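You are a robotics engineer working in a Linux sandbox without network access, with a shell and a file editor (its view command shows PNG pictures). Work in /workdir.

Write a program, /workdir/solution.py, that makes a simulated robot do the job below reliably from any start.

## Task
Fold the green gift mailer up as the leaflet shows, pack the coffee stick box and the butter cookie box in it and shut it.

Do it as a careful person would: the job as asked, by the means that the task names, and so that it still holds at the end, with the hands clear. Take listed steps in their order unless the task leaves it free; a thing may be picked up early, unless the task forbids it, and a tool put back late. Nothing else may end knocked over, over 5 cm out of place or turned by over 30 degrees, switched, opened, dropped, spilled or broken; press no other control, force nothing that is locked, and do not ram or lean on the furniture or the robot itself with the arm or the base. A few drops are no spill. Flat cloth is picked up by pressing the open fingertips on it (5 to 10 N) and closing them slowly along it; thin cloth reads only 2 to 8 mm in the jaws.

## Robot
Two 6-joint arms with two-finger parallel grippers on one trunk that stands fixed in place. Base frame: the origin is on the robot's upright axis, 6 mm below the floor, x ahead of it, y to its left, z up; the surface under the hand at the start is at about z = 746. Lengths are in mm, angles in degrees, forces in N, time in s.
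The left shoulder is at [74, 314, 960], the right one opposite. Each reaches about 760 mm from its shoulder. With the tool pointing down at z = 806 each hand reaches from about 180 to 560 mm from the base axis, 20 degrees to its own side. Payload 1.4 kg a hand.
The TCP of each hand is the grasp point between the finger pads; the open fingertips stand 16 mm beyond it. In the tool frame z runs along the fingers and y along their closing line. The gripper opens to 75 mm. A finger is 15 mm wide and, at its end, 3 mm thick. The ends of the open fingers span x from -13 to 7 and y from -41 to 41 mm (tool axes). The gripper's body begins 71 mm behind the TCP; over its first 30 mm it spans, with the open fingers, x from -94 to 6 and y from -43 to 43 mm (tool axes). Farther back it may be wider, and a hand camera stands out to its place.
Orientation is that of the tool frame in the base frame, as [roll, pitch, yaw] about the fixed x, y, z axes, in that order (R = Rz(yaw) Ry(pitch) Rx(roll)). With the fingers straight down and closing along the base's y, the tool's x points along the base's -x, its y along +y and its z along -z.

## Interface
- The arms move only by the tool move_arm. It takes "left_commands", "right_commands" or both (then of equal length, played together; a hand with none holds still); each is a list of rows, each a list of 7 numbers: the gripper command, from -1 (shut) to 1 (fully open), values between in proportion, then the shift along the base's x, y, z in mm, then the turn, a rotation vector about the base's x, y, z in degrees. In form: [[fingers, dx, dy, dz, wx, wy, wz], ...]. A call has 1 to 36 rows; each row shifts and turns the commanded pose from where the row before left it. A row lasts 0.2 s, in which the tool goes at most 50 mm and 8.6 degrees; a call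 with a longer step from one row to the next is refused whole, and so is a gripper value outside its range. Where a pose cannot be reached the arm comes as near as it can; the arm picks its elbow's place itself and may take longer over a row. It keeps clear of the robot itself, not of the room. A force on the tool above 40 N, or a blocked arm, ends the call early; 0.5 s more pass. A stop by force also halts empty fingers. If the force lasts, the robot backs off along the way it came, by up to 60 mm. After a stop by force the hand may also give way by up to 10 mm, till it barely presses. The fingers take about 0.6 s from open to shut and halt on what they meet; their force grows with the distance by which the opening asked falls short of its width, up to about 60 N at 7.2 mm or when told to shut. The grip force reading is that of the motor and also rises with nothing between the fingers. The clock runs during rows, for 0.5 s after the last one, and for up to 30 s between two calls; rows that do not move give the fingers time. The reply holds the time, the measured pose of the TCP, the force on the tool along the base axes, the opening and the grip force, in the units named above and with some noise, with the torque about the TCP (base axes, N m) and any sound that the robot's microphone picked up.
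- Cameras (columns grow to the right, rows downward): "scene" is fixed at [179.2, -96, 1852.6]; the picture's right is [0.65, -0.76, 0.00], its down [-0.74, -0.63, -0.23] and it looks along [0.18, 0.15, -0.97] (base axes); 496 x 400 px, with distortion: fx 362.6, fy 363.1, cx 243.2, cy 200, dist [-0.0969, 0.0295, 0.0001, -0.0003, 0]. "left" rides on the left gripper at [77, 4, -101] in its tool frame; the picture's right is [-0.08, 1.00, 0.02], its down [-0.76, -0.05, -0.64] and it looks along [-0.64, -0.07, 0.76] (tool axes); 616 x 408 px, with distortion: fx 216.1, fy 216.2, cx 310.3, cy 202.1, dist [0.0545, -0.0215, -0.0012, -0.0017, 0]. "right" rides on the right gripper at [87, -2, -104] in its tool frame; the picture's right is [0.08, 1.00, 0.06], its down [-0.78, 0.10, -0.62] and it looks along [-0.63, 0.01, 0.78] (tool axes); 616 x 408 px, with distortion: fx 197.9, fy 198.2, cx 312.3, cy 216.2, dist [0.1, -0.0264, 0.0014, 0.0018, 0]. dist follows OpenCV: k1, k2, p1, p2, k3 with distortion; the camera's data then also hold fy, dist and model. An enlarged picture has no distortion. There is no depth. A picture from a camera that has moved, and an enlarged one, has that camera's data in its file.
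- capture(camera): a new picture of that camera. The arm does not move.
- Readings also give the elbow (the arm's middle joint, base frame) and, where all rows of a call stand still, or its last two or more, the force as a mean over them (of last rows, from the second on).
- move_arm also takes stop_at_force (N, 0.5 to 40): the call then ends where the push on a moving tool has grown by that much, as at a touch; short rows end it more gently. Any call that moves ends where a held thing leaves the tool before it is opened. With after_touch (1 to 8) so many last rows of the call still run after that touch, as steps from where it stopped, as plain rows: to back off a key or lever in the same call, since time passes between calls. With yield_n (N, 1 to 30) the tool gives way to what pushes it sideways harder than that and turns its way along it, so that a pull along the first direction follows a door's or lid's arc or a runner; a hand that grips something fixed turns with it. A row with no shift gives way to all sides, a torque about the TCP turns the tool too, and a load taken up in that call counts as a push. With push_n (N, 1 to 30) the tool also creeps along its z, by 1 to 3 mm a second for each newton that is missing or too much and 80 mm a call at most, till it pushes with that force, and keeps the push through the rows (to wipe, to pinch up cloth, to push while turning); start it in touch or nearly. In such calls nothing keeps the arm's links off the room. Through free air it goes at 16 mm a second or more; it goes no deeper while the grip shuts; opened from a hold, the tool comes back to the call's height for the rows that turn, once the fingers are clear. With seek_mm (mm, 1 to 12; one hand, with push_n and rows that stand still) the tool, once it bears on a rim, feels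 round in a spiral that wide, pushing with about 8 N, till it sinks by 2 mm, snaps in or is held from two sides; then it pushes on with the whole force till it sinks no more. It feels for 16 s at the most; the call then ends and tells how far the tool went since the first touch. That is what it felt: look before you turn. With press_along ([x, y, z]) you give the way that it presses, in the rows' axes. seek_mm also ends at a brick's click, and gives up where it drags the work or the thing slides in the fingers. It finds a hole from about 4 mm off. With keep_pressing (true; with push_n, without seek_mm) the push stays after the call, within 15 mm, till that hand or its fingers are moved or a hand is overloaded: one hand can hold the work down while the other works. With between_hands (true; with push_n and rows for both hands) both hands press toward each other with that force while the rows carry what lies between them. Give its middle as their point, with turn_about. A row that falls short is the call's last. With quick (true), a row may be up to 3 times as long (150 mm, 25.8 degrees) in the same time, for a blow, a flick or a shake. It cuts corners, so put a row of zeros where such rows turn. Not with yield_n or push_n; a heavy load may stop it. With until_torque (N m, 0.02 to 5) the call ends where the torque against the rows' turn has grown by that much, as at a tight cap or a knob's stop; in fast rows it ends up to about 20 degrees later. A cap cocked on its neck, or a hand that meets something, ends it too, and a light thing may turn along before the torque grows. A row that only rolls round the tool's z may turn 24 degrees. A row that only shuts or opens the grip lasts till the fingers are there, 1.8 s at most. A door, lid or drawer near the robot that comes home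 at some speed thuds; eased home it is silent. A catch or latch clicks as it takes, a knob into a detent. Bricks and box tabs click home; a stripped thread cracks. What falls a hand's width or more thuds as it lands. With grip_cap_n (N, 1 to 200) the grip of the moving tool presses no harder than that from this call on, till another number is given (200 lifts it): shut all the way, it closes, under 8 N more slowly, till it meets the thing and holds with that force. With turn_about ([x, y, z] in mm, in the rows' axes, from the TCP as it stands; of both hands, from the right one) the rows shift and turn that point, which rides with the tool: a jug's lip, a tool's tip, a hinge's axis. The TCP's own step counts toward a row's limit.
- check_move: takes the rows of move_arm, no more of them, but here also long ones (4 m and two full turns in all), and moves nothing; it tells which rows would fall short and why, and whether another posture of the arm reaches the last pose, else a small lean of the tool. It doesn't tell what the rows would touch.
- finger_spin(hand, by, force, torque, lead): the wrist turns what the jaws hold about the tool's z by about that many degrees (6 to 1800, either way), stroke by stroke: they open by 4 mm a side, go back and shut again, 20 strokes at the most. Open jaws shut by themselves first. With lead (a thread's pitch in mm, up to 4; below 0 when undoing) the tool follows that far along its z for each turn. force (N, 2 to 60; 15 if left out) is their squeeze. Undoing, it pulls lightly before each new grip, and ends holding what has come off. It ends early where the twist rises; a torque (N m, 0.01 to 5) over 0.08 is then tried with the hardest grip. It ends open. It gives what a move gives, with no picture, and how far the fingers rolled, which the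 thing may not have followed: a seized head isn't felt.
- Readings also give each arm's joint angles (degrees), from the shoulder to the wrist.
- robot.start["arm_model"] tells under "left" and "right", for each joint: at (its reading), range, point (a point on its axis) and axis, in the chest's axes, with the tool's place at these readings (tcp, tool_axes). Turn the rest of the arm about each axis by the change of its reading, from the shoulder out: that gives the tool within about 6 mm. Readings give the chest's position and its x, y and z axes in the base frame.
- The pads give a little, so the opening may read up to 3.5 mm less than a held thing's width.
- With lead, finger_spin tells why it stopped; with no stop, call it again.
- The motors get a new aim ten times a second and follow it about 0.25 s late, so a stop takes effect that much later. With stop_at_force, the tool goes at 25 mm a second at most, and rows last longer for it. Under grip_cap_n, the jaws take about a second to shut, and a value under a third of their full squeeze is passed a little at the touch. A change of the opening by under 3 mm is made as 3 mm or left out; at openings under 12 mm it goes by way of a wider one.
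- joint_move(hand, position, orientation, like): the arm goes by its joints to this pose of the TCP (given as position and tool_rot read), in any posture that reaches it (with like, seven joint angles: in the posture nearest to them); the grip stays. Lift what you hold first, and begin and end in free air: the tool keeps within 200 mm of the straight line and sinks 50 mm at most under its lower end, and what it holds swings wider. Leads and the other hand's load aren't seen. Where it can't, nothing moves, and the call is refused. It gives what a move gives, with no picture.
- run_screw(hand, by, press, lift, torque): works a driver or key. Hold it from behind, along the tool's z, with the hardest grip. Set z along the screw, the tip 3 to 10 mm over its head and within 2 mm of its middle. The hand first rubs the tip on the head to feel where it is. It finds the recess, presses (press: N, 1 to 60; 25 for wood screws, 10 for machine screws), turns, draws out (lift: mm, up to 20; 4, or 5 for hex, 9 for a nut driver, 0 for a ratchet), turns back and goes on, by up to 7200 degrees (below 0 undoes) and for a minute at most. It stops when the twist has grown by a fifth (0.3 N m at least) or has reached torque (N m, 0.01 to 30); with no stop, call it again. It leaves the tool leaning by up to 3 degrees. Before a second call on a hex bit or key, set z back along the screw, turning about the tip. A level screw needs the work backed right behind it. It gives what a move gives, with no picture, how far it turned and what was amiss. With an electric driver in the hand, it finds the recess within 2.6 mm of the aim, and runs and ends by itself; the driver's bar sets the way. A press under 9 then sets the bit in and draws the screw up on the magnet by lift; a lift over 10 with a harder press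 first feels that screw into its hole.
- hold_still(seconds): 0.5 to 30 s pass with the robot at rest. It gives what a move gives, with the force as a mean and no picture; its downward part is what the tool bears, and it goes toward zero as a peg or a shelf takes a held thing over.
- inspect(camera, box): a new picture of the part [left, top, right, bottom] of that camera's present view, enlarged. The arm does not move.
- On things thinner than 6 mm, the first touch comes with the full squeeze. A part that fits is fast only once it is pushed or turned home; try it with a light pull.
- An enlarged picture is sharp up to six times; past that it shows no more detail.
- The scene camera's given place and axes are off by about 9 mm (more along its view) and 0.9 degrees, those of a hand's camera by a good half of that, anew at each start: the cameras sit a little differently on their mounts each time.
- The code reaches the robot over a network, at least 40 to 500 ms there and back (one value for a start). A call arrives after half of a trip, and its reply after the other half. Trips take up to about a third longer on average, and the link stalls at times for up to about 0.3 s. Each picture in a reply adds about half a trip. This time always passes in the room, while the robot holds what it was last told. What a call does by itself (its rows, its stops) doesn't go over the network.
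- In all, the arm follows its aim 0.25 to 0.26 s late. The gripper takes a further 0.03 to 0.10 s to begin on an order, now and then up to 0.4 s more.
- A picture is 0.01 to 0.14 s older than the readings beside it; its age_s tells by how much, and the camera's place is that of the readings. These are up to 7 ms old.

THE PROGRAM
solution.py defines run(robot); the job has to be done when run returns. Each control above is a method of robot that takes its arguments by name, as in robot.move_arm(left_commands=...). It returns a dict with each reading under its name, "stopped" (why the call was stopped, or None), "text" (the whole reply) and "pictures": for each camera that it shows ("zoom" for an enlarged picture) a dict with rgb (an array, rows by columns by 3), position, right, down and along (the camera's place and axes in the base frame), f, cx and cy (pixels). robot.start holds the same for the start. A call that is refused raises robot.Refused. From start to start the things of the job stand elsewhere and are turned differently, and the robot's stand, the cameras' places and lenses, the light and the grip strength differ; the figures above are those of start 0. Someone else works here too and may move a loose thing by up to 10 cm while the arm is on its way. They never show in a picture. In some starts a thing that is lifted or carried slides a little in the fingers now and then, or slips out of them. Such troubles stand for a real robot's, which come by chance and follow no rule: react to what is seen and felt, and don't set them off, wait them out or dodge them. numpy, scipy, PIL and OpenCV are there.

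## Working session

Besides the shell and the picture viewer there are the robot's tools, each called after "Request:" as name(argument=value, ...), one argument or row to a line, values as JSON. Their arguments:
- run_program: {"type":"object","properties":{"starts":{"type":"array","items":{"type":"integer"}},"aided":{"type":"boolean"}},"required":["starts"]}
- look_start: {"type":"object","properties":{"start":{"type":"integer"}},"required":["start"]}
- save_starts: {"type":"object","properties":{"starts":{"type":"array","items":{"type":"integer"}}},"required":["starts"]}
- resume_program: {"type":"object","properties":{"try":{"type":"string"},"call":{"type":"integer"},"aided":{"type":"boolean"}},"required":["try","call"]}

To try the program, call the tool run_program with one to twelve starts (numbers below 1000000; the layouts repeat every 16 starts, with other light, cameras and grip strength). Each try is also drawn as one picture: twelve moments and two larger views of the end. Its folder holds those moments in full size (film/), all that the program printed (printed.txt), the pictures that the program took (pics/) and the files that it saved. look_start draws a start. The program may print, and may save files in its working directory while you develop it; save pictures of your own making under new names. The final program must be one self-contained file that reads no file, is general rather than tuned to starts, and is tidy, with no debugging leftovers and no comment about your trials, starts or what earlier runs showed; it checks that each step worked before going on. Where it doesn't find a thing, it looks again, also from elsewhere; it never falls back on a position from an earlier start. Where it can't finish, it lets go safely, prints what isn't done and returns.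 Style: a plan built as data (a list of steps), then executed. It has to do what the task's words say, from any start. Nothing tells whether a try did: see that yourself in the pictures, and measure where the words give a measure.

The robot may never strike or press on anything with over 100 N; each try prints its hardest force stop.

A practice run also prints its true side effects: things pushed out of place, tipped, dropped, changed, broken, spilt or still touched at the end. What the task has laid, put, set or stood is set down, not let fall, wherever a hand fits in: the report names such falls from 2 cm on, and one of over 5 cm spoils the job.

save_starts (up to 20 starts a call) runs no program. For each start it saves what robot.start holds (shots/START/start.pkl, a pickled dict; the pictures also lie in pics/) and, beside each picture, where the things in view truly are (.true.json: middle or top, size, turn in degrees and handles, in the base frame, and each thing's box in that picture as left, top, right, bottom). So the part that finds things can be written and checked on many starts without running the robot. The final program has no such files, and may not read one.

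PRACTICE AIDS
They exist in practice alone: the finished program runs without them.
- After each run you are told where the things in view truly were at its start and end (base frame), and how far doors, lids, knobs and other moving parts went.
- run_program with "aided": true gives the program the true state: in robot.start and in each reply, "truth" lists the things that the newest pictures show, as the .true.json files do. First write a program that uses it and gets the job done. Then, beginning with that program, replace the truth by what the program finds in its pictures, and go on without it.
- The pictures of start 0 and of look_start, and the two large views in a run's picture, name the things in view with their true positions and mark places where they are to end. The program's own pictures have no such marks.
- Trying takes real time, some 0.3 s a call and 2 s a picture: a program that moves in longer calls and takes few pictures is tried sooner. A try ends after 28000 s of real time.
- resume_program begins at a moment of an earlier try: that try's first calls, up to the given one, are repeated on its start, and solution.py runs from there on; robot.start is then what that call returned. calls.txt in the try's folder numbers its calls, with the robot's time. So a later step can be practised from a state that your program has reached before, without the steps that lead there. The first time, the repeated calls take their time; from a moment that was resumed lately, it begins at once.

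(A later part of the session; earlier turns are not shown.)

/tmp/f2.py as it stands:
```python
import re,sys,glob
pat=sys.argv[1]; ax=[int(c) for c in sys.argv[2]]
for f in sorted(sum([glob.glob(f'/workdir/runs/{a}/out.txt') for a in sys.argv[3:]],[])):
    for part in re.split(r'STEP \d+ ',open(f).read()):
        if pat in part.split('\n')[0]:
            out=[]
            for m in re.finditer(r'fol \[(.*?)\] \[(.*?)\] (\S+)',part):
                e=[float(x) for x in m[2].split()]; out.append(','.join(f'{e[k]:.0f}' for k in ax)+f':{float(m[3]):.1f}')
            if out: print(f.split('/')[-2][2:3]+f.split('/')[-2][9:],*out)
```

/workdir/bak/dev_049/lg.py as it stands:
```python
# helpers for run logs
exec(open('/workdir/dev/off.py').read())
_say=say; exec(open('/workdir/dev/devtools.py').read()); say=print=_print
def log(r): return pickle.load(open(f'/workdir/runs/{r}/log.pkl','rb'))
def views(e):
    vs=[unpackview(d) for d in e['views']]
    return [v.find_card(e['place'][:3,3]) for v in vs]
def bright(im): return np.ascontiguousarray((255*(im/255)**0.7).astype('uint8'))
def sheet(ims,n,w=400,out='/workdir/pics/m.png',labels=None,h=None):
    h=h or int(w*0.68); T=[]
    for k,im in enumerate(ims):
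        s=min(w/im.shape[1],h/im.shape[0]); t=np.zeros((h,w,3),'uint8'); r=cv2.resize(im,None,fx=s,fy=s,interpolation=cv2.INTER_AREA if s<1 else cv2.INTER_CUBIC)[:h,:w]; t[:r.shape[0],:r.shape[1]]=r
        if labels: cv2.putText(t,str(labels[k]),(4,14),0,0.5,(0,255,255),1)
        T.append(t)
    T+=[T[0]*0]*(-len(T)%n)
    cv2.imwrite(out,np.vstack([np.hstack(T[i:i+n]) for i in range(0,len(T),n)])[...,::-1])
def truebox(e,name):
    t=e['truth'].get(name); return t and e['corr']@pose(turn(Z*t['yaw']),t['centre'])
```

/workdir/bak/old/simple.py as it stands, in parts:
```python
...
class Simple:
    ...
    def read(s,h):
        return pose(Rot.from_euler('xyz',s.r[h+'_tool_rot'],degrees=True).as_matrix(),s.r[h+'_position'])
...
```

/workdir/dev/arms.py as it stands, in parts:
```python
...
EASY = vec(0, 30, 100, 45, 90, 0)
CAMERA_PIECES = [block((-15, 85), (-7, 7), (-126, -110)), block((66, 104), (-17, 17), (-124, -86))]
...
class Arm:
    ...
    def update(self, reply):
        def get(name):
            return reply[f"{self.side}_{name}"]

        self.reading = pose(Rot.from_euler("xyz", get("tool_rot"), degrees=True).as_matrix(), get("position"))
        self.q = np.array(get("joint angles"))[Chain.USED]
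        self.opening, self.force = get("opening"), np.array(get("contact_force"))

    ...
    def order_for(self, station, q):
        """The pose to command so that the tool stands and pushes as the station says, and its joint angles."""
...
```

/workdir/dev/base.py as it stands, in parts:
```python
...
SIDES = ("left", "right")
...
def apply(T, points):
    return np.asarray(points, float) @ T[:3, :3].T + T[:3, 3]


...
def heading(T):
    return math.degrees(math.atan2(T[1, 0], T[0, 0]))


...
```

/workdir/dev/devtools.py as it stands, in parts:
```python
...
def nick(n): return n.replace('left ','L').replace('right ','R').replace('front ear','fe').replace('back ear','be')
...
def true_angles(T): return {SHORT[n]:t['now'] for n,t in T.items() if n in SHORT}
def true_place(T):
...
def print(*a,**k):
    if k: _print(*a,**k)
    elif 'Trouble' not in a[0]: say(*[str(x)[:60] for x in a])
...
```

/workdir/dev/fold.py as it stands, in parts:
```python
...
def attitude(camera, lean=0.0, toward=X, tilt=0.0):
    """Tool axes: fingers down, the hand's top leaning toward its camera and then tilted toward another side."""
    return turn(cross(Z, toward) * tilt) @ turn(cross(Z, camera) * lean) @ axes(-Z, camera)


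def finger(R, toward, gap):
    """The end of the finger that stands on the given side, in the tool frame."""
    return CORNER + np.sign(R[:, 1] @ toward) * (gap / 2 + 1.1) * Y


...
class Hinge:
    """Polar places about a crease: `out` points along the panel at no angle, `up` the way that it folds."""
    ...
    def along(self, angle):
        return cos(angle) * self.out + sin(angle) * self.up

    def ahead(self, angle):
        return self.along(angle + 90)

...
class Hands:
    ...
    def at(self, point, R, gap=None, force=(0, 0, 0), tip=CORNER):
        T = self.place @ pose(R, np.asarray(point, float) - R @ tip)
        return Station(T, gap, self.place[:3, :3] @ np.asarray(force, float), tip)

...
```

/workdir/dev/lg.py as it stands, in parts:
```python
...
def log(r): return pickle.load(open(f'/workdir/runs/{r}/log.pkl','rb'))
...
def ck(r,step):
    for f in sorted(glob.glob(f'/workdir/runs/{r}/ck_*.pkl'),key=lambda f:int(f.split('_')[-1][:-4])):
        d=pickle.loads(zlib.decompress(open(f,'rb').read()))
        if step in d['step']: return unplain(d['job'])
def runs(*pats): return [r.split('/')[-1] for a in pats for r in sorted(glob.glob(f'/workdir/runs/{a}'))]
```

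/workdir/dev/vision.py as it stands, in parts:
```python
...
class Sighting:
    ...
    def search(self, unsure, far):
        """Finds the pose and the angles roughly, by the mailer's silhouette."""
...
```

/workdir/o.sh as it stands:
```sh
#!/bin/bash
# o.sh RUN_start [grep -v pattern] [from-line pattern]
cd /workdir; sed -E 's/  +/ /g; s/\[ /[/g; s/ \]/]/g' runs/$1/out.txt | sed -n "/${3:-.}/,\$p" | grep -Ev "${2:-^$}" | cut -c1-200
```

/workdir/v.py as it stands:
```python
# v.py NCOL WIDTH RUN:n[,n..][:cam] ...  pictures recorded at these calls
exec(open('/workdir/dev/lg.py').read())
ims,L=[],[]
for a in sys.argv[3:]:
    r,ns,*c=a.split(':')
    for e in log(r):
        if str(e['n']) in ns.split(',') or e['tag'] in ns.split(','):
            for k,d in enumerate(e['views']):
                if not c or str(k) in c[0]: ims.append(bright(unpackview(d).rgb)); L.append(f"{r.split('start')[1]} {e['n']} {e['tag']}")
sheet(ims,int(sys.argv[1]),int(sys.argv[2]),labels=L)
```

View /workdir/pics/m.png

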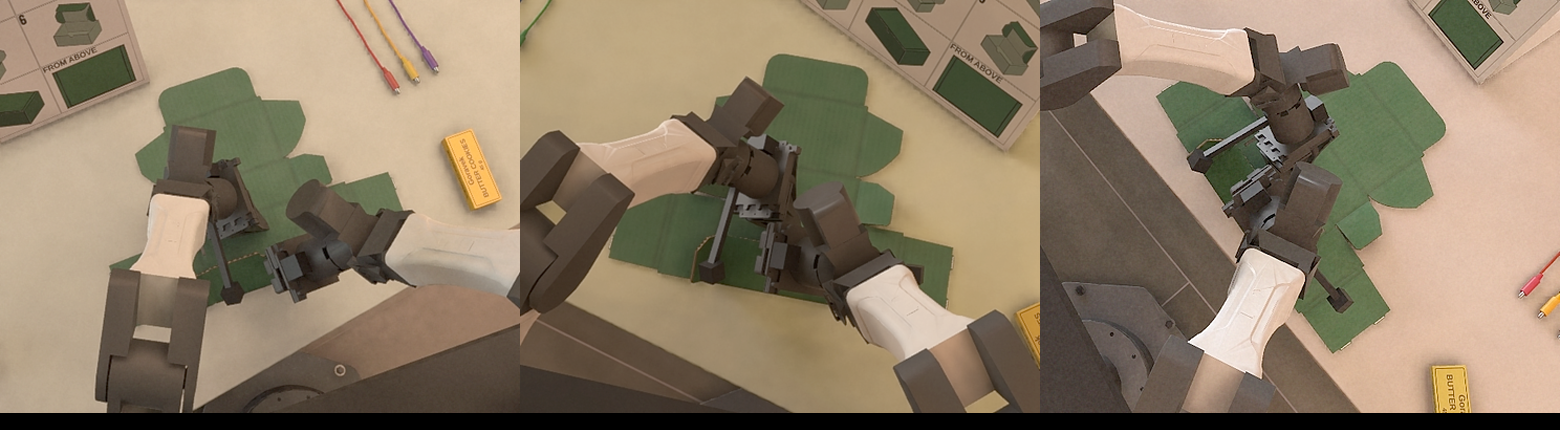

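```bash
cd /workdir && ./o.sh 050_start49 'cal |^$|NOTE None' 'did not click' | head -5; cat > /tmp/f4.py <<'E'
import re,sys,glob
for f in sorted(sum([glob.glob(f'/workdir/runs/{a}/out.txt') for a in sys.argv[1:]],[])):
    for part in re.split(r'STEP \d+ ',open(f).read()):
        out=[]
        for m in re.finditer(r'seat (\S+) (\S+) (\S+) (\S+) (\S+) \[(.*?)\]( \d+)?',part):
            e=[float(x) for x in m[6].split()]; out.append(f'{m[3]}/{m[4]}:{m[5]},{e[0]:.0f},{e[1]:.0f},{e[2]:.1f}'+(f'c{int(m[7])}' if m[7] else ''))
        if out: print(f.split('/')[-2][2:3]+f.split('/')[-2][9:],part[19],*out[:9])
E
python3 /tmp/f4.py '049*' '050*'; python3 v.py 3 520 050_start49:758 049_start3:trouble; python3 - <<'E'
import cv2
im=cv2.imread('/workdir/pics/m.png'); cv2.imwrite('/workdir/pics/m.png',im[:706])
E
```

```text
[755] TROUBLE the tabs of the left side wall did not click
[758] PEEK trouble moved [-0. -3.6 0. 0.3] tilt 0 front=81 Lfe=90 Lbe=90 Louter=90 Ltop=61 Linner=118
[768] LOOK 0.72 moved [-1.8 -7.9 1.1] err [0.8 -0.2 0. -0.1] back 44/nan Lfe 95/88! Lbe 70/89! Louter 52/52 Ltop 80/36 Linner 26/70 Rbe 70/82!
[769] STEP 20 raise and lock the left side wall try 2 time 1196.0 real 1327
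[778] pinched 0.0
90 l 60/2:9.1,-12,80,25.7 60/2:8.7,-10,82,25.5 15/8:9.0,-10,82,24.7 15/16:9.1,-11,82,23.3 11/18:9.4,-11,82,22.2 60/4:8.8,-10,82,24.1
90 r 60/2:14.7,-11,-78,29.6 60/2:12.2,-11,-79,30.1 60/2:12.0,-11,-79,30.2 60/2:12.0,-11,-79,30.2 60/2:8.6,-10,-81,29.5 15/8:9.0,-11,-81,29.1 15/16:9.2,-12,-81,27.4 60/4:8.7,-10,-81,28.1
912 l 60/2:14.5,-7,76,29.9 60/2:12.4,-6,76,30.3 60/2:12.7,-6,76,30.4 60/2:12.7,-7,76,30.4 60/2:9.4,-7,78,29.4 15/8:9.7,-8,78,28.3 15/16:9.4,-9,78,25.8 60/4:9.2,-7,79,27.9
912 r 60/2:13.8,-12,-80,29.2 60/2:11.3,-12,-82,29.5 60/2:11.0,-12,-82,29.3 60/2:11.0,-12,-82,29.3 60/2:8.5,-12,-83,28.6 15/8:9.0,-13,-83,28.2 15/16:9.2,-13,-83,24.0 60/4:8.5,-11,-84,25.0
93 l 60/2:14.1,-10,76,29.8 60/2:12.2,-10,77,30.5 60/2:12.2,-10,77,30.5 60/2:12.2,-10,77,30.5 60/2:9.9,-10,78,29.5 15/8:9.6,-11,78,28.5 15/16:9.6,-12,78,27.1 11/18:10.2,-13,79,21.1 20/20:9.6,-13,79,19.4
934 l 60/2:13.4,-11,77,28.8 60/2:11.7,-11,78,29.1 60/2:12.2,-11,78,29.3 60/2:12.2,-11,78,29.2 60/2:8.8,-10,81,28.1 15/8:9.1,-10,81,28.0 15/16:9.1,-11,82,26.7 60/4:8.8,-10,81,26.8
934 r 60/2:15.0,-11,-80,29.1 60/2:12.3,-12,-82,29.2 60/2:12.0,-12,-82,29.2 60/2:12.0,-12,-82,29.2 60/2:8.5,-12,-83,28.5 15/8:9.1,-12,-84,27.6 15/16:9.1,-13,-84,25.5 60/4:8.6,-12,-83,27.3
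99 l 60/2:14.9,-12,79,26.8 60/2:12.2,-12,80,27.3 60/2:11.9,-12,79,27.7 60/2:11.9,-12,80,27.5 60/2:8.6,-12,82,26.4 15/8:8.9,-12,83,25.9 15/16:9.2,-13,83,24.6 60/4:8.6,-12,83,25.5
99 r 60/2:14.9,-13,-81,29.2 60/2:12.4,-12,-82,30.0 60/2:11.9,-12,-83,29.8 60/2:11.9,-12,-83,29.7 60/2:8.6,-13,-84,29.0 15/8:8.9,-14,-84,28.2 15/16:9.2,-14,-84,26.7 60/4:8.6,-12,-84,27.9
049 l 60/2:9.0,-15,80,26.8 60/2:8.3,-13,82,26.9 15/8:9.6,-14,81,26.5 15/16:9.5,-15,80,25.4 11/18:9.8,-16,80,23.0 60/2:8.2,-12,82,24.3 15/8:9.0,-14,82,23.6 15/16:8.9,-15,81,22.4 11/18:9.1,-16,81,21.7
053 l 60/2:9.2,-13,80,27.0 60/2:8.8,-12,81,27.1 15/8:9.2,-13,80,26.0 60/4:8.6,-12,80,26.7
053 r 60/2:15.7,-12,-78,28.6 60/2:13.1,-12,-80,29.4 60/2:12.8,-12,-80,29.5 60/2:8.8,-12,-82,28.1 15/8:9.1,-13,-82,27.4 15/16:9.4,-14,-81,19.1 60/4:8.6,-12,-82,20.5
054 l 60/2:14.3,-8,76,27.2 60/2:11.4,-9,77,27.6 60/2:8.5,-8,80,26.6 15/8:9.0,-9,80,26.2 15/16:9.1,-10,80,25.1 60/4:8.6,-8,80,25.5
054 r 60/2:15.7,-12,-80,28.1 60/2:12.7,-12,-81,28.2 60/2:8.7,-12,-83,27.3 15/8:9.0,-12,-84,26.9 15/16:9.2,-13,-84,25.0 60/4:8.7,-12,-83,25.4
055 l 60/2:15.2,-10,78,29.6 60/2:13.0,-10,80,29.9 60/2:12.7,-10,80,30.1 60/2:11.5,-11,78,29.4 15/8:11.5,-12,79,28.5 15/16:11.5,-12,80,27.0 11/18:12.1,-12,80,23.5 60/2:8.7,-10,82,25.2 15/8:9.0,-10,82,24.1
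055 r 60/2:16.4,-14,-79,25.8 60/2:13.0,-13,-80,26.3 60/2:12.7,-13,-81,26.2 60/2:8.7,-14,-82,25.1 15/8:9.0,-14,-84,24.0 15/16:9.0,-15,-83,22.7 11/18:9.3,-15,-84,19.7 60/4:8.7,-13,-83,21.5
059 l 60/2:13.6,-14,74,28.3 60/2:12.0,-14,76,28.3 60/2:9.7,-14,76,27.6 15/8:9.5,-14,78,26.8 15/16:9.5,-15,78,25.2 11/18:9.8,-15,78,22.6 60/4:9.2,-13,78,24.7
059 r 60/2:15.4,-13,-79,30.5 60/2:12.9,-13,-80,31.1 60/2:12.2,-13,-78,31.5 15/8:12.0,-14,-79,30.6 15/16:12.0,-15,-80,29.4 11/18:12.2,-15,-80,27.9 60/2:8.5,-12,-82,28.9 15/8:9.0,-13,-82,28.3 15/16:9.1,-14,-82,26.5
062 l 60/2:0.0,18,66,59.6 60/2:0.0,18,66,60.1
```

View /workdir/pics/m.png

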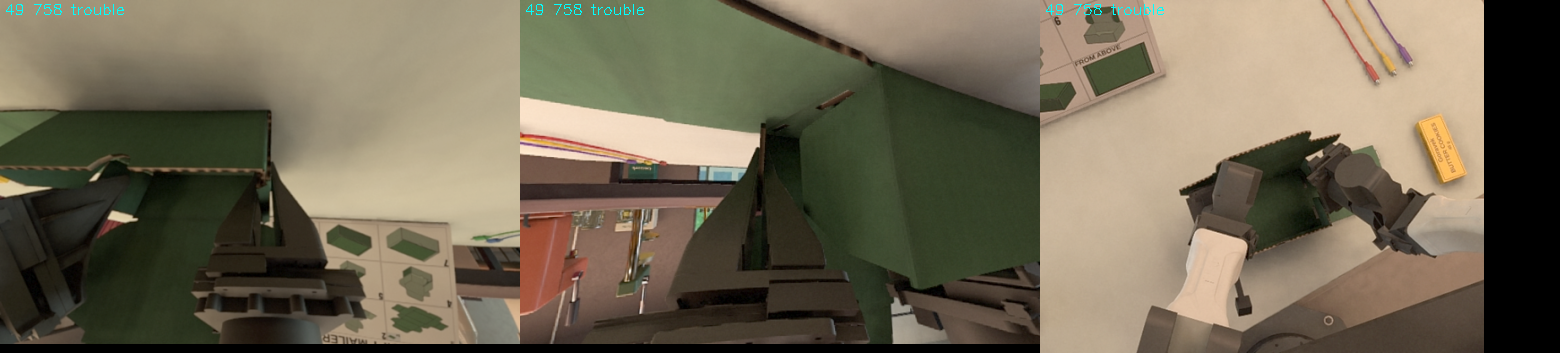

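```bash
cd /workdir && cat > /tmp/f5.py <<'E'
exec(open('/workdir/dev/lg.py').read())
for r in runs('049*','050*'):
    E=[e for e in log(r) if e['tag']=='rocked']
    if not E: continue
    job=ck(r,'left side wall'); e=E[0]; job.place=e['place']; P=true_place(e['truth']); a=job.body.arms['left']
    s=1; outer=Hinge((-15,88,0),Y,Z)
    def step(wall, curl, tilt, gap, overlap=17):
        whole = wall + curl
        crease = outer.point(wall, 63.2, 0) + 6.9 * outer.along(wall + curl / 2)
        point = crease + 60 * outer.along(whole) - 2.5 * outer.ahead(whole) - overlap * outer.along(max(whole, 79.5 - tilt))
        R = attitude(-X, 24, s * Y, tilt)
        return job.at(point,R,gap,(0,0,0),finger(R,-Y,gap))
    out=[]
    for row in ((90, 92, 25, 50, 19), (90, 105, 15, 49, 18),(90, 120, 5, 46, 17)):
        T,q=a.order_for(step(*row),EASY); out.append(apply(T,CAMERA_PIECES[1]).min(0))
    print(r,P[:3,3],round(heading(P),1),out[1],q)
E
python3 /tmp/f5.py; sed -n 614,624p runs/050_start62/calls.txt; python3 v.py 3 520 050_start54:curled 050_start62:632
```

```text
049_start0 [414.  -10.3 759. ] -0.7 [249.9  60.2 851.9] [ 35.5  28.4 109.7  19.8  97.6  33.4]
049_start12 [381.6  11.  761. ] 7.9 [199.5  41.8 854.7] [ 39.6  18.2 124.   14.1 103.7  49.9]
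049_start3 [390.2  23.1 750. ] 5.9 [210.1  69.2 842.6] [ 36.5  19.2 125.3  10.4 101.5  40.9]
049_start34 [352.    3.3 749. ] -1.2 [202.4  82.7 838.5] [ 37.6  23.6 121.6  16.7  98.9  33.9]
049_start9 [382.8  -7.2 762. ] 3.6 [213.7  47.8 853.4] [ 39.1  23.4 116.8  19.6 102.3  43. ]
050_start49 [390.   -1.4 759. ] 1.1 [224.2  59.3 845.5] [ 39.2  24.2 116.1  16.9 103.5  35.5]
050_start52 [368.1  70.  751. ] 7.3 [194.5 113.  839.1] [ 30.8  16.4 131.5  13.5 102.6  39.1]
050_start53 [375.   14.7 756. ] 0.0 [215.5  89.7 845.8] [ 35.6  21.9 121.1  16.2  99.7  32.1]
050_start54 [358.    6.5 760. ] 1.9 [200.9  82.4 848.9] [ 37.8  21.7 121.2  18.9  99.8  34.6]
050_start55 [437.7  12.7 757. ] 1.3 [270.4  75.2 845.4] [ 31.8  28.6 110.2  16.6  98.5  31.5]
050_start59 [438.2  13.2 743. ] 2.9 [262.2  71.6 833.9] [ 31.9  29.1 113.1  12.9  97.2  33.7]
050_start62 [404.6   1.  760. ] 4.1 [233.4  57.1 852.2] [ 36.   24.5 115.4  17.1  99.   38.6]
614 1057.9 s move_arm
615 1059.4 s move_arm
616 1060.9 s move_arm
617 1062.6 s move_arm
618 1064.0 s move_arm
619 1065.2 s move_arm
620 1066.5 s move_arm
621 1068.0 s move_arm
622 1069.2 s move_arm
623 1070.5 s move_arm
624 1071.7 s move_arm
```

View /workdir/pics/m.png

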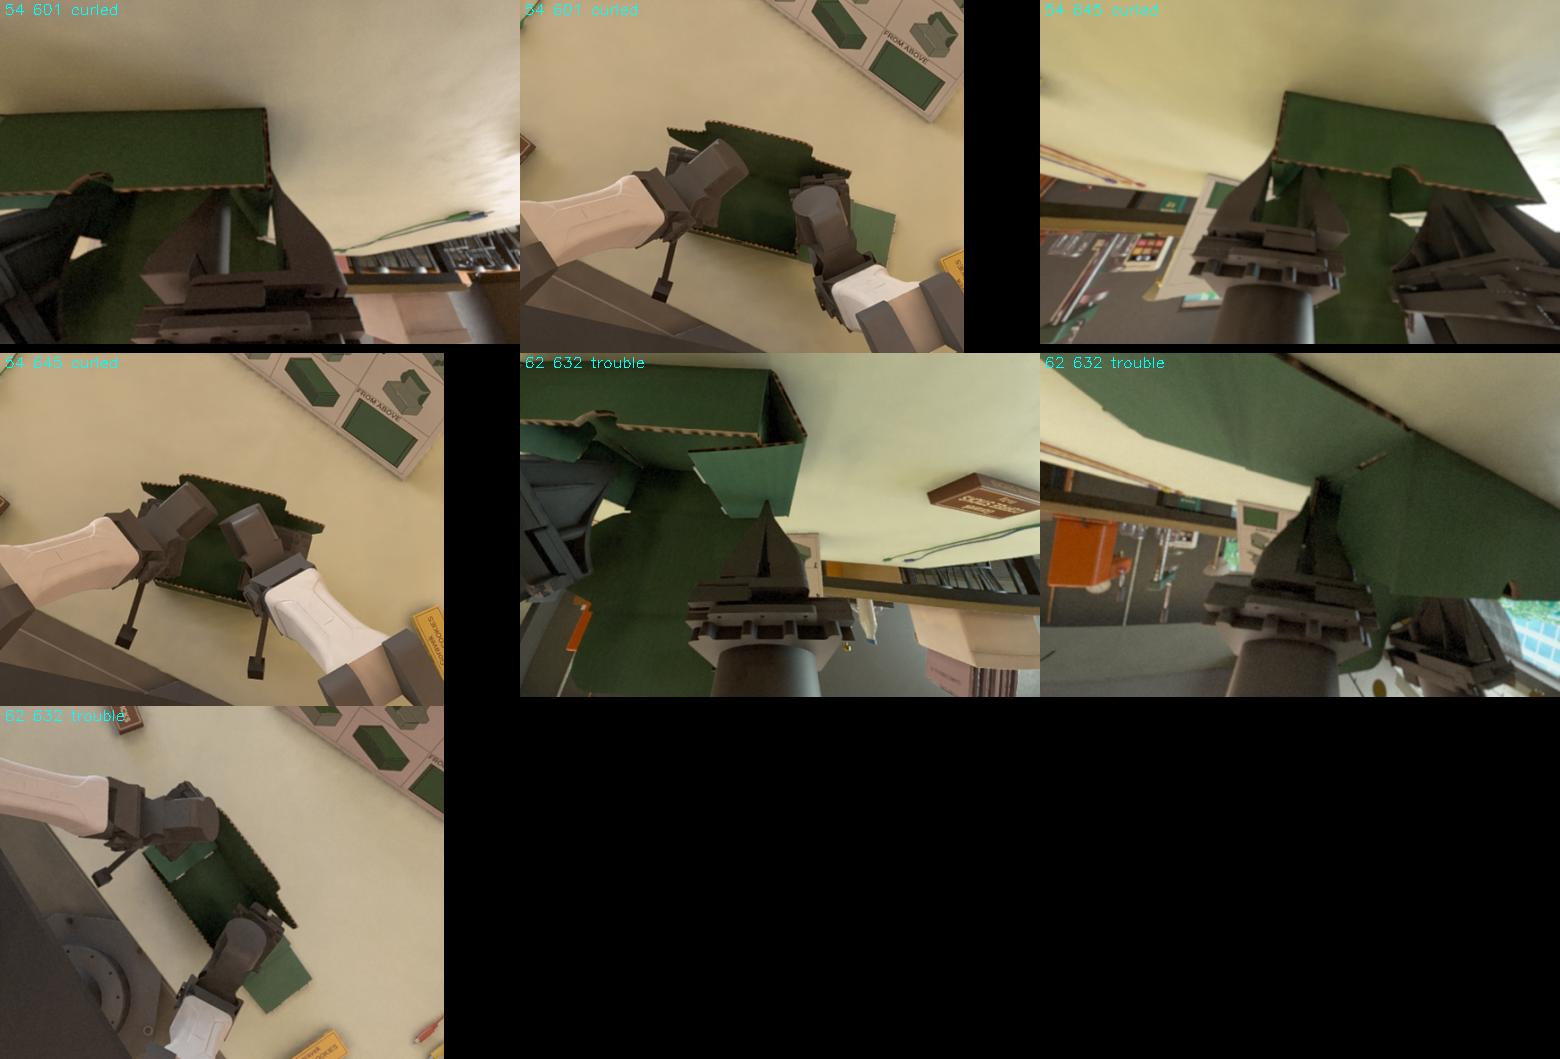

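```bash
cd /workdir && cat > /tmp/f6.py <<'E'
exec(open('/workdir/dev/lg.py').read())
for r in runs(*sys.argv[1:]):
    L=log(r); out=[]; A={}
    for e in L:
        if e['tag']=='look' and 'back' in e['unsure'] and not out:
            out.append('before '+' '.join(f"{A.get(n,np.nan):.0f}({e['angles'][n]:.0f})" for n in ('left front ear','left back ear','right front ear','right back ear')))
        A.update(true_angles(e['truth']))
        if e['tag']=='rocked':
            side=SIDES[len(out)>1]
            out.append(f"| {side[0]} "+' '.join(f"{nick(n)}={A.get(n,np.nan):.0f}" for n in ('front','back',f'{side} front ear',f'{side} back ear')))
    if out: print(r,*out,'| end',' '.join(f"{nick(n)}={A.get(n,np.nan):.0f}" for n in ('lid','tuck','left wing','right wing')))
E
python3 /tmp/f6.py '049*' '050*'; python3 /tmp/f2.py 'right side wall try 1' 012 '049*' '050*' | cut -d' ' -f1,9-; python3 /tmp/f2.py 'left back ear in' 12 '050*'
```

```text
049_start0 before 91(92) 100(99) 90(90) 100(70) | l front=86 back=86 Lfe=91 Lbe=70 | r front=88 back=87 Rfe=95 Rbe=75 | end lid=-1 tuck=-0 Lwing=-1 Rwing=0
049_start12 before 91(94) 101(102) 92(90) 102(70) | l front=86 back=88 Lfe=91 Lbe=69 | r front=88 back=89 Rfe=94 Rbe=74 | end lid=0 tuck=-0 Lwing=-1 Rwing=0
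049_start3 before 92(92) 100(100) 91(91) 100(70) | l front=85 back=86 Lfe=92 Lbe=69 | end lid=-1 tuck=0 Lwing=-1 Rwing=0
049_start34 before 90(89) 101(100) 91(89) 101(70) | l front=85 back=87 Lfe=90 Lbe=69 | r front=88 back=88 Rfe=91 Rbe=73 | end lid=88 tuck=116 Lwing=95 Rwing=96
049_start9 before 92(94) 102(101) 89(88) 102(70) | l front=88 back=88 Lfe=92 Lbe=69 | r front=88 back=88 Rfe=89 Rbe=71 | end lid=65 tuck=114 Lwing=95 Rwing=96
050_start49 before 90(96) 102(102) 91(91) 102(70) | l front=74 back=87 Lfe=90 Lbe=69 | end lid=-0 tuck=0 Lwing=0 Rwing=1
050_start52 before 91(91) 100(98) 91(90) 100(70) | l front=83 back=87 Lfe=91 Lbe=68 | end lid=0 tuck=nan Lwing=0 Rwing=0
050_start53 before 92(91) 102(101) 90(88) 102(70) | l front=83 back=87 Lfe=92 Lbe=69 | r front=88 back=88 Rfe=90 Rbe=71 | end lid=0 tuck=0 Lwing=0 Rwing=0
050_start54 before 91(92) 101(100) 90(90) 101(70) | l front=86 back=87 Lfe=91 Lbe=69 | r front=88 back=88 Rfe=91 Rbe=70 | end lid=70 tuck=108 Lwing=94 Rwing=95
050_start55 before 89(90) 102(101) 90(90) 102(70) | l front=86 back=86 Lfe=89 Lbe=68 | r front=87 back=87 Rfe=90 Rbe=70 | end lid=63 tuck=116 Lwing=94 Rwing=95
050_start59 before 91(90) 102(99) 88(88) 102(70) | l front=86 back=87 Lfe=91 Lbe=69 | r front=88 back=88 Rfe=95 Rbe=73 | end lid=64 tuck=115 Lwing=96 Rwing=96
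050_start62 before 91(91) 102(101) 89(88) 102(70) | l front=85 back=88 Lfe=91 Lbe=68 | end lid=-0 tuck=1 Lwing=0 Rwing=-0
90 -0,-0,-1:1.5 0,-4,-3:1.6 0,-8,-5:1.4 2,-5,-3:0.8 3,-3,0:0.4 3,-2,3:0.7 4,1,3:1.5 4,4,4:2.5 4,5,5:3.6
912 -3,-1,-1:1.4 -1,-6,-3:1.7 -1,-8,-5:1.9 -1,-6,-6:1.2 0,-2,-1:0.5 0,-2,2:0.4 1,-1,2:1.0 2,2,2:1.5 3,-0,2:2.2
934 -2,-2,-5:0.3 -2,-5,-5:-0.8 -1,-5,-4:-0.9 1,-2,-3:-0.9 1,-1,-1:-0.7 2,0,1:-0.6 2,2,2:-0.1 2,3,4:0.5 3,1,2:1.8
99 -1,-0,-0:1.6 -0,-5,-2:1.9 -0,-9,-6:2.2 -0,-5,-6:1.5 0,-3,-1:0.7 1,-2,2:0.8 1,-1,2:1.3 1,1,5:1.9 2,1,4:3.2
053 -7,-4,-7:2.1 -7,-8,-8:1.3 -3,-7,-4:0.3 1,-3,-2:-0.1 1,-1,2:-0.1 2,-0,2:0.4 2,1,2:1.0 2,4,3:1.6 3,2,3:2.5
054 -5,-2,-6:1.9 -3,-7,-6:0.8 -0,-6,-4:0.0 2,-3,-2:-0.4 3,-1,2:-0.5 4,-0,3:0.1 4,1,3:0.8 4,3,5:1.8 3,2,1:3.3
055 -4,-2,-4:2.0 -2,-9,-5:1.6 -2,-13,-7:1.7 0,-7,-5:1.0 1,-5,0:0.6 2,-3,3:0.8 2,-1,4:1.4 2,1,5:2.4 2,1,3:3.6
059 -3,-1,-1:2.0 -2,-10,-4:2.1 -1,-13,-7:2.4 -1,-10,-8:1.8 -0,-8,-3:0.8 0,-4,3:0.5 0,-3,5:1.3 1,0,6:2.4 2,1,6:3.8
049 3,1:0.5 7,-5:0.9 5,-2:1.9 3,1:2.9 -8,4:3.4 -6,2:2.8 -6,1:2.4 -4,1:2.0 -3,-1:1.9 -1,0:1.7 -0,-1:1.9 -0,-2:2.1
052 6,-3:0.5 8,-5:1.8 6,-1:3.2 -10,6:4.2 -10,2:3.2 -6,-0:2.3 -4,-1:1.9 -2,-1:1.7 -1,-1:1.6 -1,-1:1.7 -1,-1:1.5 1,-2:1.2
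053 3,-1:0.5 6,-5:1.2 4,-2:2.2 2,1:3.2 -8,4:3.6 -7,2:3.0 -6,1:2.4 -3,1:2.0 -1,-1:1.9 -1,-1:1.9 -1,-2:1.8 1,-1:1.5
054 4,-0:0.5 7,-5:1.1 5,-1:2.2 3,2:3.1 -8,4:3.5 -6,2:2.8 -5,2:2.4 -2,0:2.1 -1,-1:2.1 -0,-1:2.2 -0,-2:2.2 0,-2:2.0
055 4,1:0.5 7,-5:1.0 5,-0:1.9 4,1:2.6 -10,4:3.2 -6,1:2.4 -4,-0:2.1 -3,-0:1.9 -3,-0:1.9 -2,-0:1.6 -1,1:1.6 -0,-2:1.9
059 4,-1:0.5 5,-2:1.2 5,-0:2.1 -9,4:2.9 -6,2:2.2 -4,1:1.9 -4,0:1.7 -1,1:1.4 -2,1:1.6 -2,1:1.7 -1,-0:2.0
062 6,-1:0.5 9,-4:1.3 6,-0:2.3 -4,3:3.1 -7,2:3.0 -5,2:2.6 -4,1:2.3 -3,1:2.1 -2,-1:2.0 -1,-0:1.7 -1,-1:1.7 0,-1:1.4
```

```bash
cd /workdir && for r in 050_start54 050_start55 050_start59; do echo "== $r"; ./o.sh $r | grep -E "TROUBLE|BOX|draw near|aside|try [2-9]" | grep -v "lift the edge" | cut -c1-110; ./o.sh $r '^$' 'shut the lid' | tail -19 | cut -c1-130; done; cat > /tmp/p1.py <<'E'
import re,sys,glob,collections
S=collections.defaultdict(list)
for f in sorted(sum([glob.glob(f'/workdir/runs/{a}/out.txt') for a in sys.argv[1:]],[])):
    out=[]
    for part in re.split(r'STEP \d+ ',open(f).read()):
        m=re.search(r'PRY (\S+) (\S+) (\(.*?\)) (\S+) (\S+)',part); l=re.findall(r'(?:front|[LR]be) (-?\d+)/',part)
        if m and l:
            S[m[1],m[3]].append(int(l[0])-int(m[2])>4); out.append(f"{part[21]}{re.sub('[^0-9,]','',m[3])}:{m[2]}>{l[0]}")
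    if out: print(f.split('/')[-2][9:],*out)
for k in sorted(S): print(k,sum(S[k]),'/',len(S[k]))
E
python3 /tmp/p1.py '050*'
```

```text
== 050_start54
[98] aside coffee [395. 390.] 180.0 60.21
[103] BOX coffee -0.04 [29.4 271. 8.] err [-72.9 -0.4 0. -0.3] 0
[103] TROUBLE the coffee stick box is not where it was
[110] STEP 6 get the coffee box out of the way try 2 time 137.1 real 112
[147] STEP 8 slide the blank before the robot try 2 time 179.2 real 161
[371] STEP 15 fold the left front ear in try 2 time 483.6 real 466
[415] STEP 16 fold the right front ear in try 2 time 551.7 real 556
[675] BOX coffee 0.66 [-39.8 398.1 8.] err [-2.4 -0.8 0. -0.2] 0
[693] BOX coffee 0.87 [8. -2. 9.] err [-0.9 0.6 -2. -0.7] 0
[702] BOX butter 0.35 [-70. -340.8 8.] err [-0.4 2.3 0. -0.8] 0
[720] BOX butter 0.71 [8. 4. 28.] err [2.8 -0.1 -2. -0.6] 0
[819] draw [40. 82.] [5.5 -0. 3.1] [2.8 0. -4.5] [0.1 0. 1.2]
[820] draw [40. 82.] [2.7 -0. 0.5] [2.8 0. -4.5] [-0.4 0. 0.6]
[821] draw [43. 96.] [-1.5 -0. -1.5] [3.3 -0. -4.5] [-0.7 0. 0.5]
[822] draw [47. 108.] [-2.8 -0. 0.2] [3.8 0. -4.5] [-0.6 0. 0.8]
[823] draw [51. 115.] [-1.6 -0. -0.3] [4.3 -0. -4.4] [-0.3 0. 0.7]
[824] fol [12. 15. 97.8] [-3. -1.6 -4.6] 4.5 50.2
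[825] fol [9.7 15. 94.8] [-2.3 -1.6 -4.4] 3.99 50.2
[826] fol [7.6 15. 91.5] [-1.7 -1.4 -4.7] 3.54 50.2
[827] fol [5.7 15. 88.2] [-1.5 -1. -4.3] 3.11 50.2
[829] PEEK tucked moved [-0.3 -1.4 0. 0.1] tilt 0 lid=70 tuck=108
[830] fol [4.1 15. 84.7] [2.1 1.3 -1.6] 2.7 56.2
[831] fol [2.4 15. 80.2] [4. -0.6 1.6] 2.63 62.3
[832] fol [0.9 15. 74.7] [4.5 -0.7 0.5] 2.95 68.4
[833] fol [-0.1 15. 69.] [5.8 -0.3 0.6] 3.15 72.4
[834] fol [-0.4 15. 64.2] [5.4 -0.9 0.6] 3.32 72.4
[844] LOOK 0.72 moved [0.6 0.3 -0.1] err [0.9 1.5 0. -0.3] lid 87/nan tuck 88/nan
[845] STEP 29 take the hands away try 1 time 1074.4 real 1375
[846] The mailer is folded, packed and shut.
[846] END real 1376
== 050_start55
[87] aside cookie [495. -330.] 60.0 105.0
[90] BOX butter -0.03 [-31.2 -339. 8.] err [-51.1 16.7 0. 0.5] 0
[90] TROUBLE the butter cookie box is not where it was
[97] STEP 7 get the cookie box out of the way try 2 time 146.4 real 118
[107] aside cookie [495. -330.] 60.0 105.0
[110] BOX butter 0.42 [-81.9 -334.7 8.] err [-2.7 0.8 0. 0.3] 0
[123] BOX butter 0.57 [-94.7 -531.8 8.] err [-3.1 2.5 0. -0.1] 0
[155] STEP 8 slide the blank before the robot try 2 time 224.3 real 210
[400] STEP 15 fold the left front ear in try 2 time 597.4 real 575
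[446] STEP 16 fold the right front ear in try 2 time 676.2 real 674
[727] BOX coffee 0.63 [123.6 496.2 8.] err [-0.4 -2.7 0. 0.2] 0
[748] BOX coffee 0.85 [7. 1. 9.] err [1.1 0.5 -2. 0.1] 0
[757] BOX butter 0.47 [48.3 -362.8 8.] err [0.7 -1.4 0. -0.2] 0
[777] BOX butter 0.74 [8. 5. 28.] err [-3.9 0.1 -2. -0.] 0
[882] draw [37. 68.] [3.6 0. 0.1] [1.4 0. -3.8] [0.2 0. -0.3]
[883] draw [40. 82.] [4.7 0. 1.4] [3. 0. -4.6] [-0.2 0. -0.3]
[884] draw [43. 96.] [2.1 0. 1.2] [3.3 -0. -4.5] [-0.6 0. -0.6]
[885] draw [47. 108.] [-0.4 0. 0.2] [3.8 0. -4.4] [-0.8 0. -0.8]
[886] draw [51. 115.] [1.2 0. 1.3] [4.3 -0. -4.4] [-0.8 0. -0.8]
[887] fol [11.6 15. 97.6] [2.1 1.7 -1.] 4.5 49.9
[888] fol [9.3 15. 94.6] [2.4 2.4 -1.1] 4.54 49.9
[889] fol [7.2 15. 91.4] [2.5 2.7 -0.8] 4.56 49.9
[890] fol [5.4 15. 88.] [2.4 2.7 -0.7] 4.6 49.9
[892] PEEK tucked moved [0.1 -0.4 0. 0.2] tilt 0 lid=63 tuck=116
[893] fol [3.8 15. 84.5] [2.9 1.4 2.] 4.63 54.6
[894] fol [2.1 15. 80.] [0.2 0.7 0.] 4.88 62.0
[895] fol [0.6 15. 74.4] [1.4 1.3 -1.3] 4.89 68.5
[896] fol [-0.3 15. 68.8] [2.6 1.5 -1.1] 4.73 72.5
[897] fol [-0.6 15. 64.] [3.6 0.8 2.] 4.57 72.5
[907] LOOK 0.79 moved [0.8 0.5 0.1] err [0.9 0.7 0. -0.1] lid 106/nan tuck 84/nan
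[908] STEP 29 take the hands away try 1 time 1327.2 real 1652
[909] The mailer is folded, packed and shut.
[909] END real 1654
== 050_start59
[81] draw near [600.7 -175.7 761.5] [-81.4 -101.4 0.]
[95] STEP 7 get the cookie box out of the way try 2 time 158.6 real 122
[134] STEP 8 slide the blank before the robot try 2 time 219.7 real 191
[323] STEP 14 fold the front wall up try 2 time 541.5 real 478
[385] STEP 15 fold the left front ear in try 2 time 646.1 real 608
[434] STEP 16 fold the right front ear in try 2 time 735.2 real 723
[717] BOX coffee 0.77 [62.9 425.5 8.] err [1. -3.2 0. -0.4] 0
[736] BOX coffee 0.8 [5. -1. 11.] err [1.7 -0.5 0. -0.1] 0
[747] BOX butter 0.42 [94. -298.3 8.] err [2.8 1.4 0. 0.] 0
[767] BOX butter 0.75 [8. 2. 28.] err [-2.2 0.1 -2. -0.2] 0
[869] draw [37. 68.] [1.7 0. -0.8] [1.4 0. -3.8] [0. 0. 0.8]
[870] draw [40. 82.] [3.8 0. 1.6] [3. 0. -4.6] [-0.2 0. 1.]
[871] draw [43. 96.] [2.1 0. 1.6] [3.2 -0. -4.5] [-0.5 0. 0.7]
[872] draw [47. 108.] [0.3 0. -0.3] [3.8 0. -4.5] [-0.8 0. 0.4]
[873] draw [51. 115.] [0.3 0. 1.9] [4.3 -0. -4.4] [-0.8 0. 0.4]
[874] fol [12.1 15. 97.8] [1.3 1. -1.7] 4.5 49.8
[875] fol [9.8 15. 94.8] [1. 1.3 -1.8] 4.45 49.8
[876] fol [7.7 15. 91.6] [1.1 0.9 -1.9] 4.36 49.8
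[877] fol [5.8 15. 88.2] [1.2 1.3 -1.8] 4.27 49.8
[879] PEEK tucked moved [-0.1 -0.4 0. -0.1] tilt 0 lid=64 tuck=115
[880] fol [4.2 15. 84.7] [1.6 1. 0.5] 4.18 57.5
[881] fol [2.5 15. 80.3] [0.3 -0.7 -1.1] 4.27 62.4
[882] fol [0.9 15. 74.7] [1.3 0.6 -3.2] 4.16 68.6
[883] fol [0. 15. 69.] [3.3 1.9 -1.7] 3.73 71.7
[884] fol [-0.3 15. 64.2] [3.7 0.8 1.1] 3.48 71.5
[894] LOOK 0.72 moved [0.1 1.1 0.1] err [0.9 0.5 0. -0.2] lid 86/nan tuck 86/nan
[895] STEP 29 take the hands away try 1 time 1459.3 real 1800
[896] The mailer is folded, packed and shut.
[896] END real 1802
49 l13,17,14:0>18 r10,15,9:0>21 f13,17,14:0>1 f13,17,14:1>0 f13,17,14:0>0 f10,15,9:0>0 f10,15,6:0>1 f10,15,6:1>7 f13,17,6:7>18
52 l13,17,6:0>24 r13,17,14:0>9 r13,17,6:9>29 f13,17,6:0>3 f13,17,6:3>18
53 l13,17,14:0>20 r13,17,6:0>20 f13,17,14:0>0 f13,17,14:0>0 f10,15,6:0>0 f10,15,6:0>-0 f13,17,14:0>0 f13,17,14:0>0 f10,15,6:0>0 f13,17,14:0>3 f13,17,14:3>21
54 l13,17,14:0>19 r13,17,6:0>18 f13,17,6:0>15 f13,17,14:15>25
55 l10,15,9:0>5 l13,17,14:5>22 r10,15,9:0>15 f13,17,14:0>14 f10,15,6:14>27
59 l10,15,6:0>22 r10,15,6:0>22 f13,17,6:0>18
62 l10,15,9:0>5 l13,17,6:5>30 r13,17,6:0>20 f10,15,6:0>11 f10,15,9:11>26
('49.3', '(10, 15, 6)') 2 / 2
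('49.3', '(10, 15, 9)') 4 / 4
('49.3', '(13, 17, 14)') 5 / 5
('49.3', '(13, 17, 6)') 6 / 6
('62.6', '(10, 15, 6)') 3 / 7
('62.6', '(10, 15, 9)') 1 / 2
('62.6', '(13, 17, 14)') 3 / 11
('62.6', '(13, 17, 6)') 4 / 5
```

```bash
cd /workdir && python3 v.py 3 520 050_start55:907 050_start59:894; cat runs/050_start55/printed.txt | tail -5; ls runs/050_start55/film
```

```text
00_0s.png
01_41s.png
02_97s.png
03_145s.png
04_222s.png
05_296s.png
06_439s.png
07_550s.png
08_679s.png
09_837s.png
10_1086s.png
11_1330s.png
```

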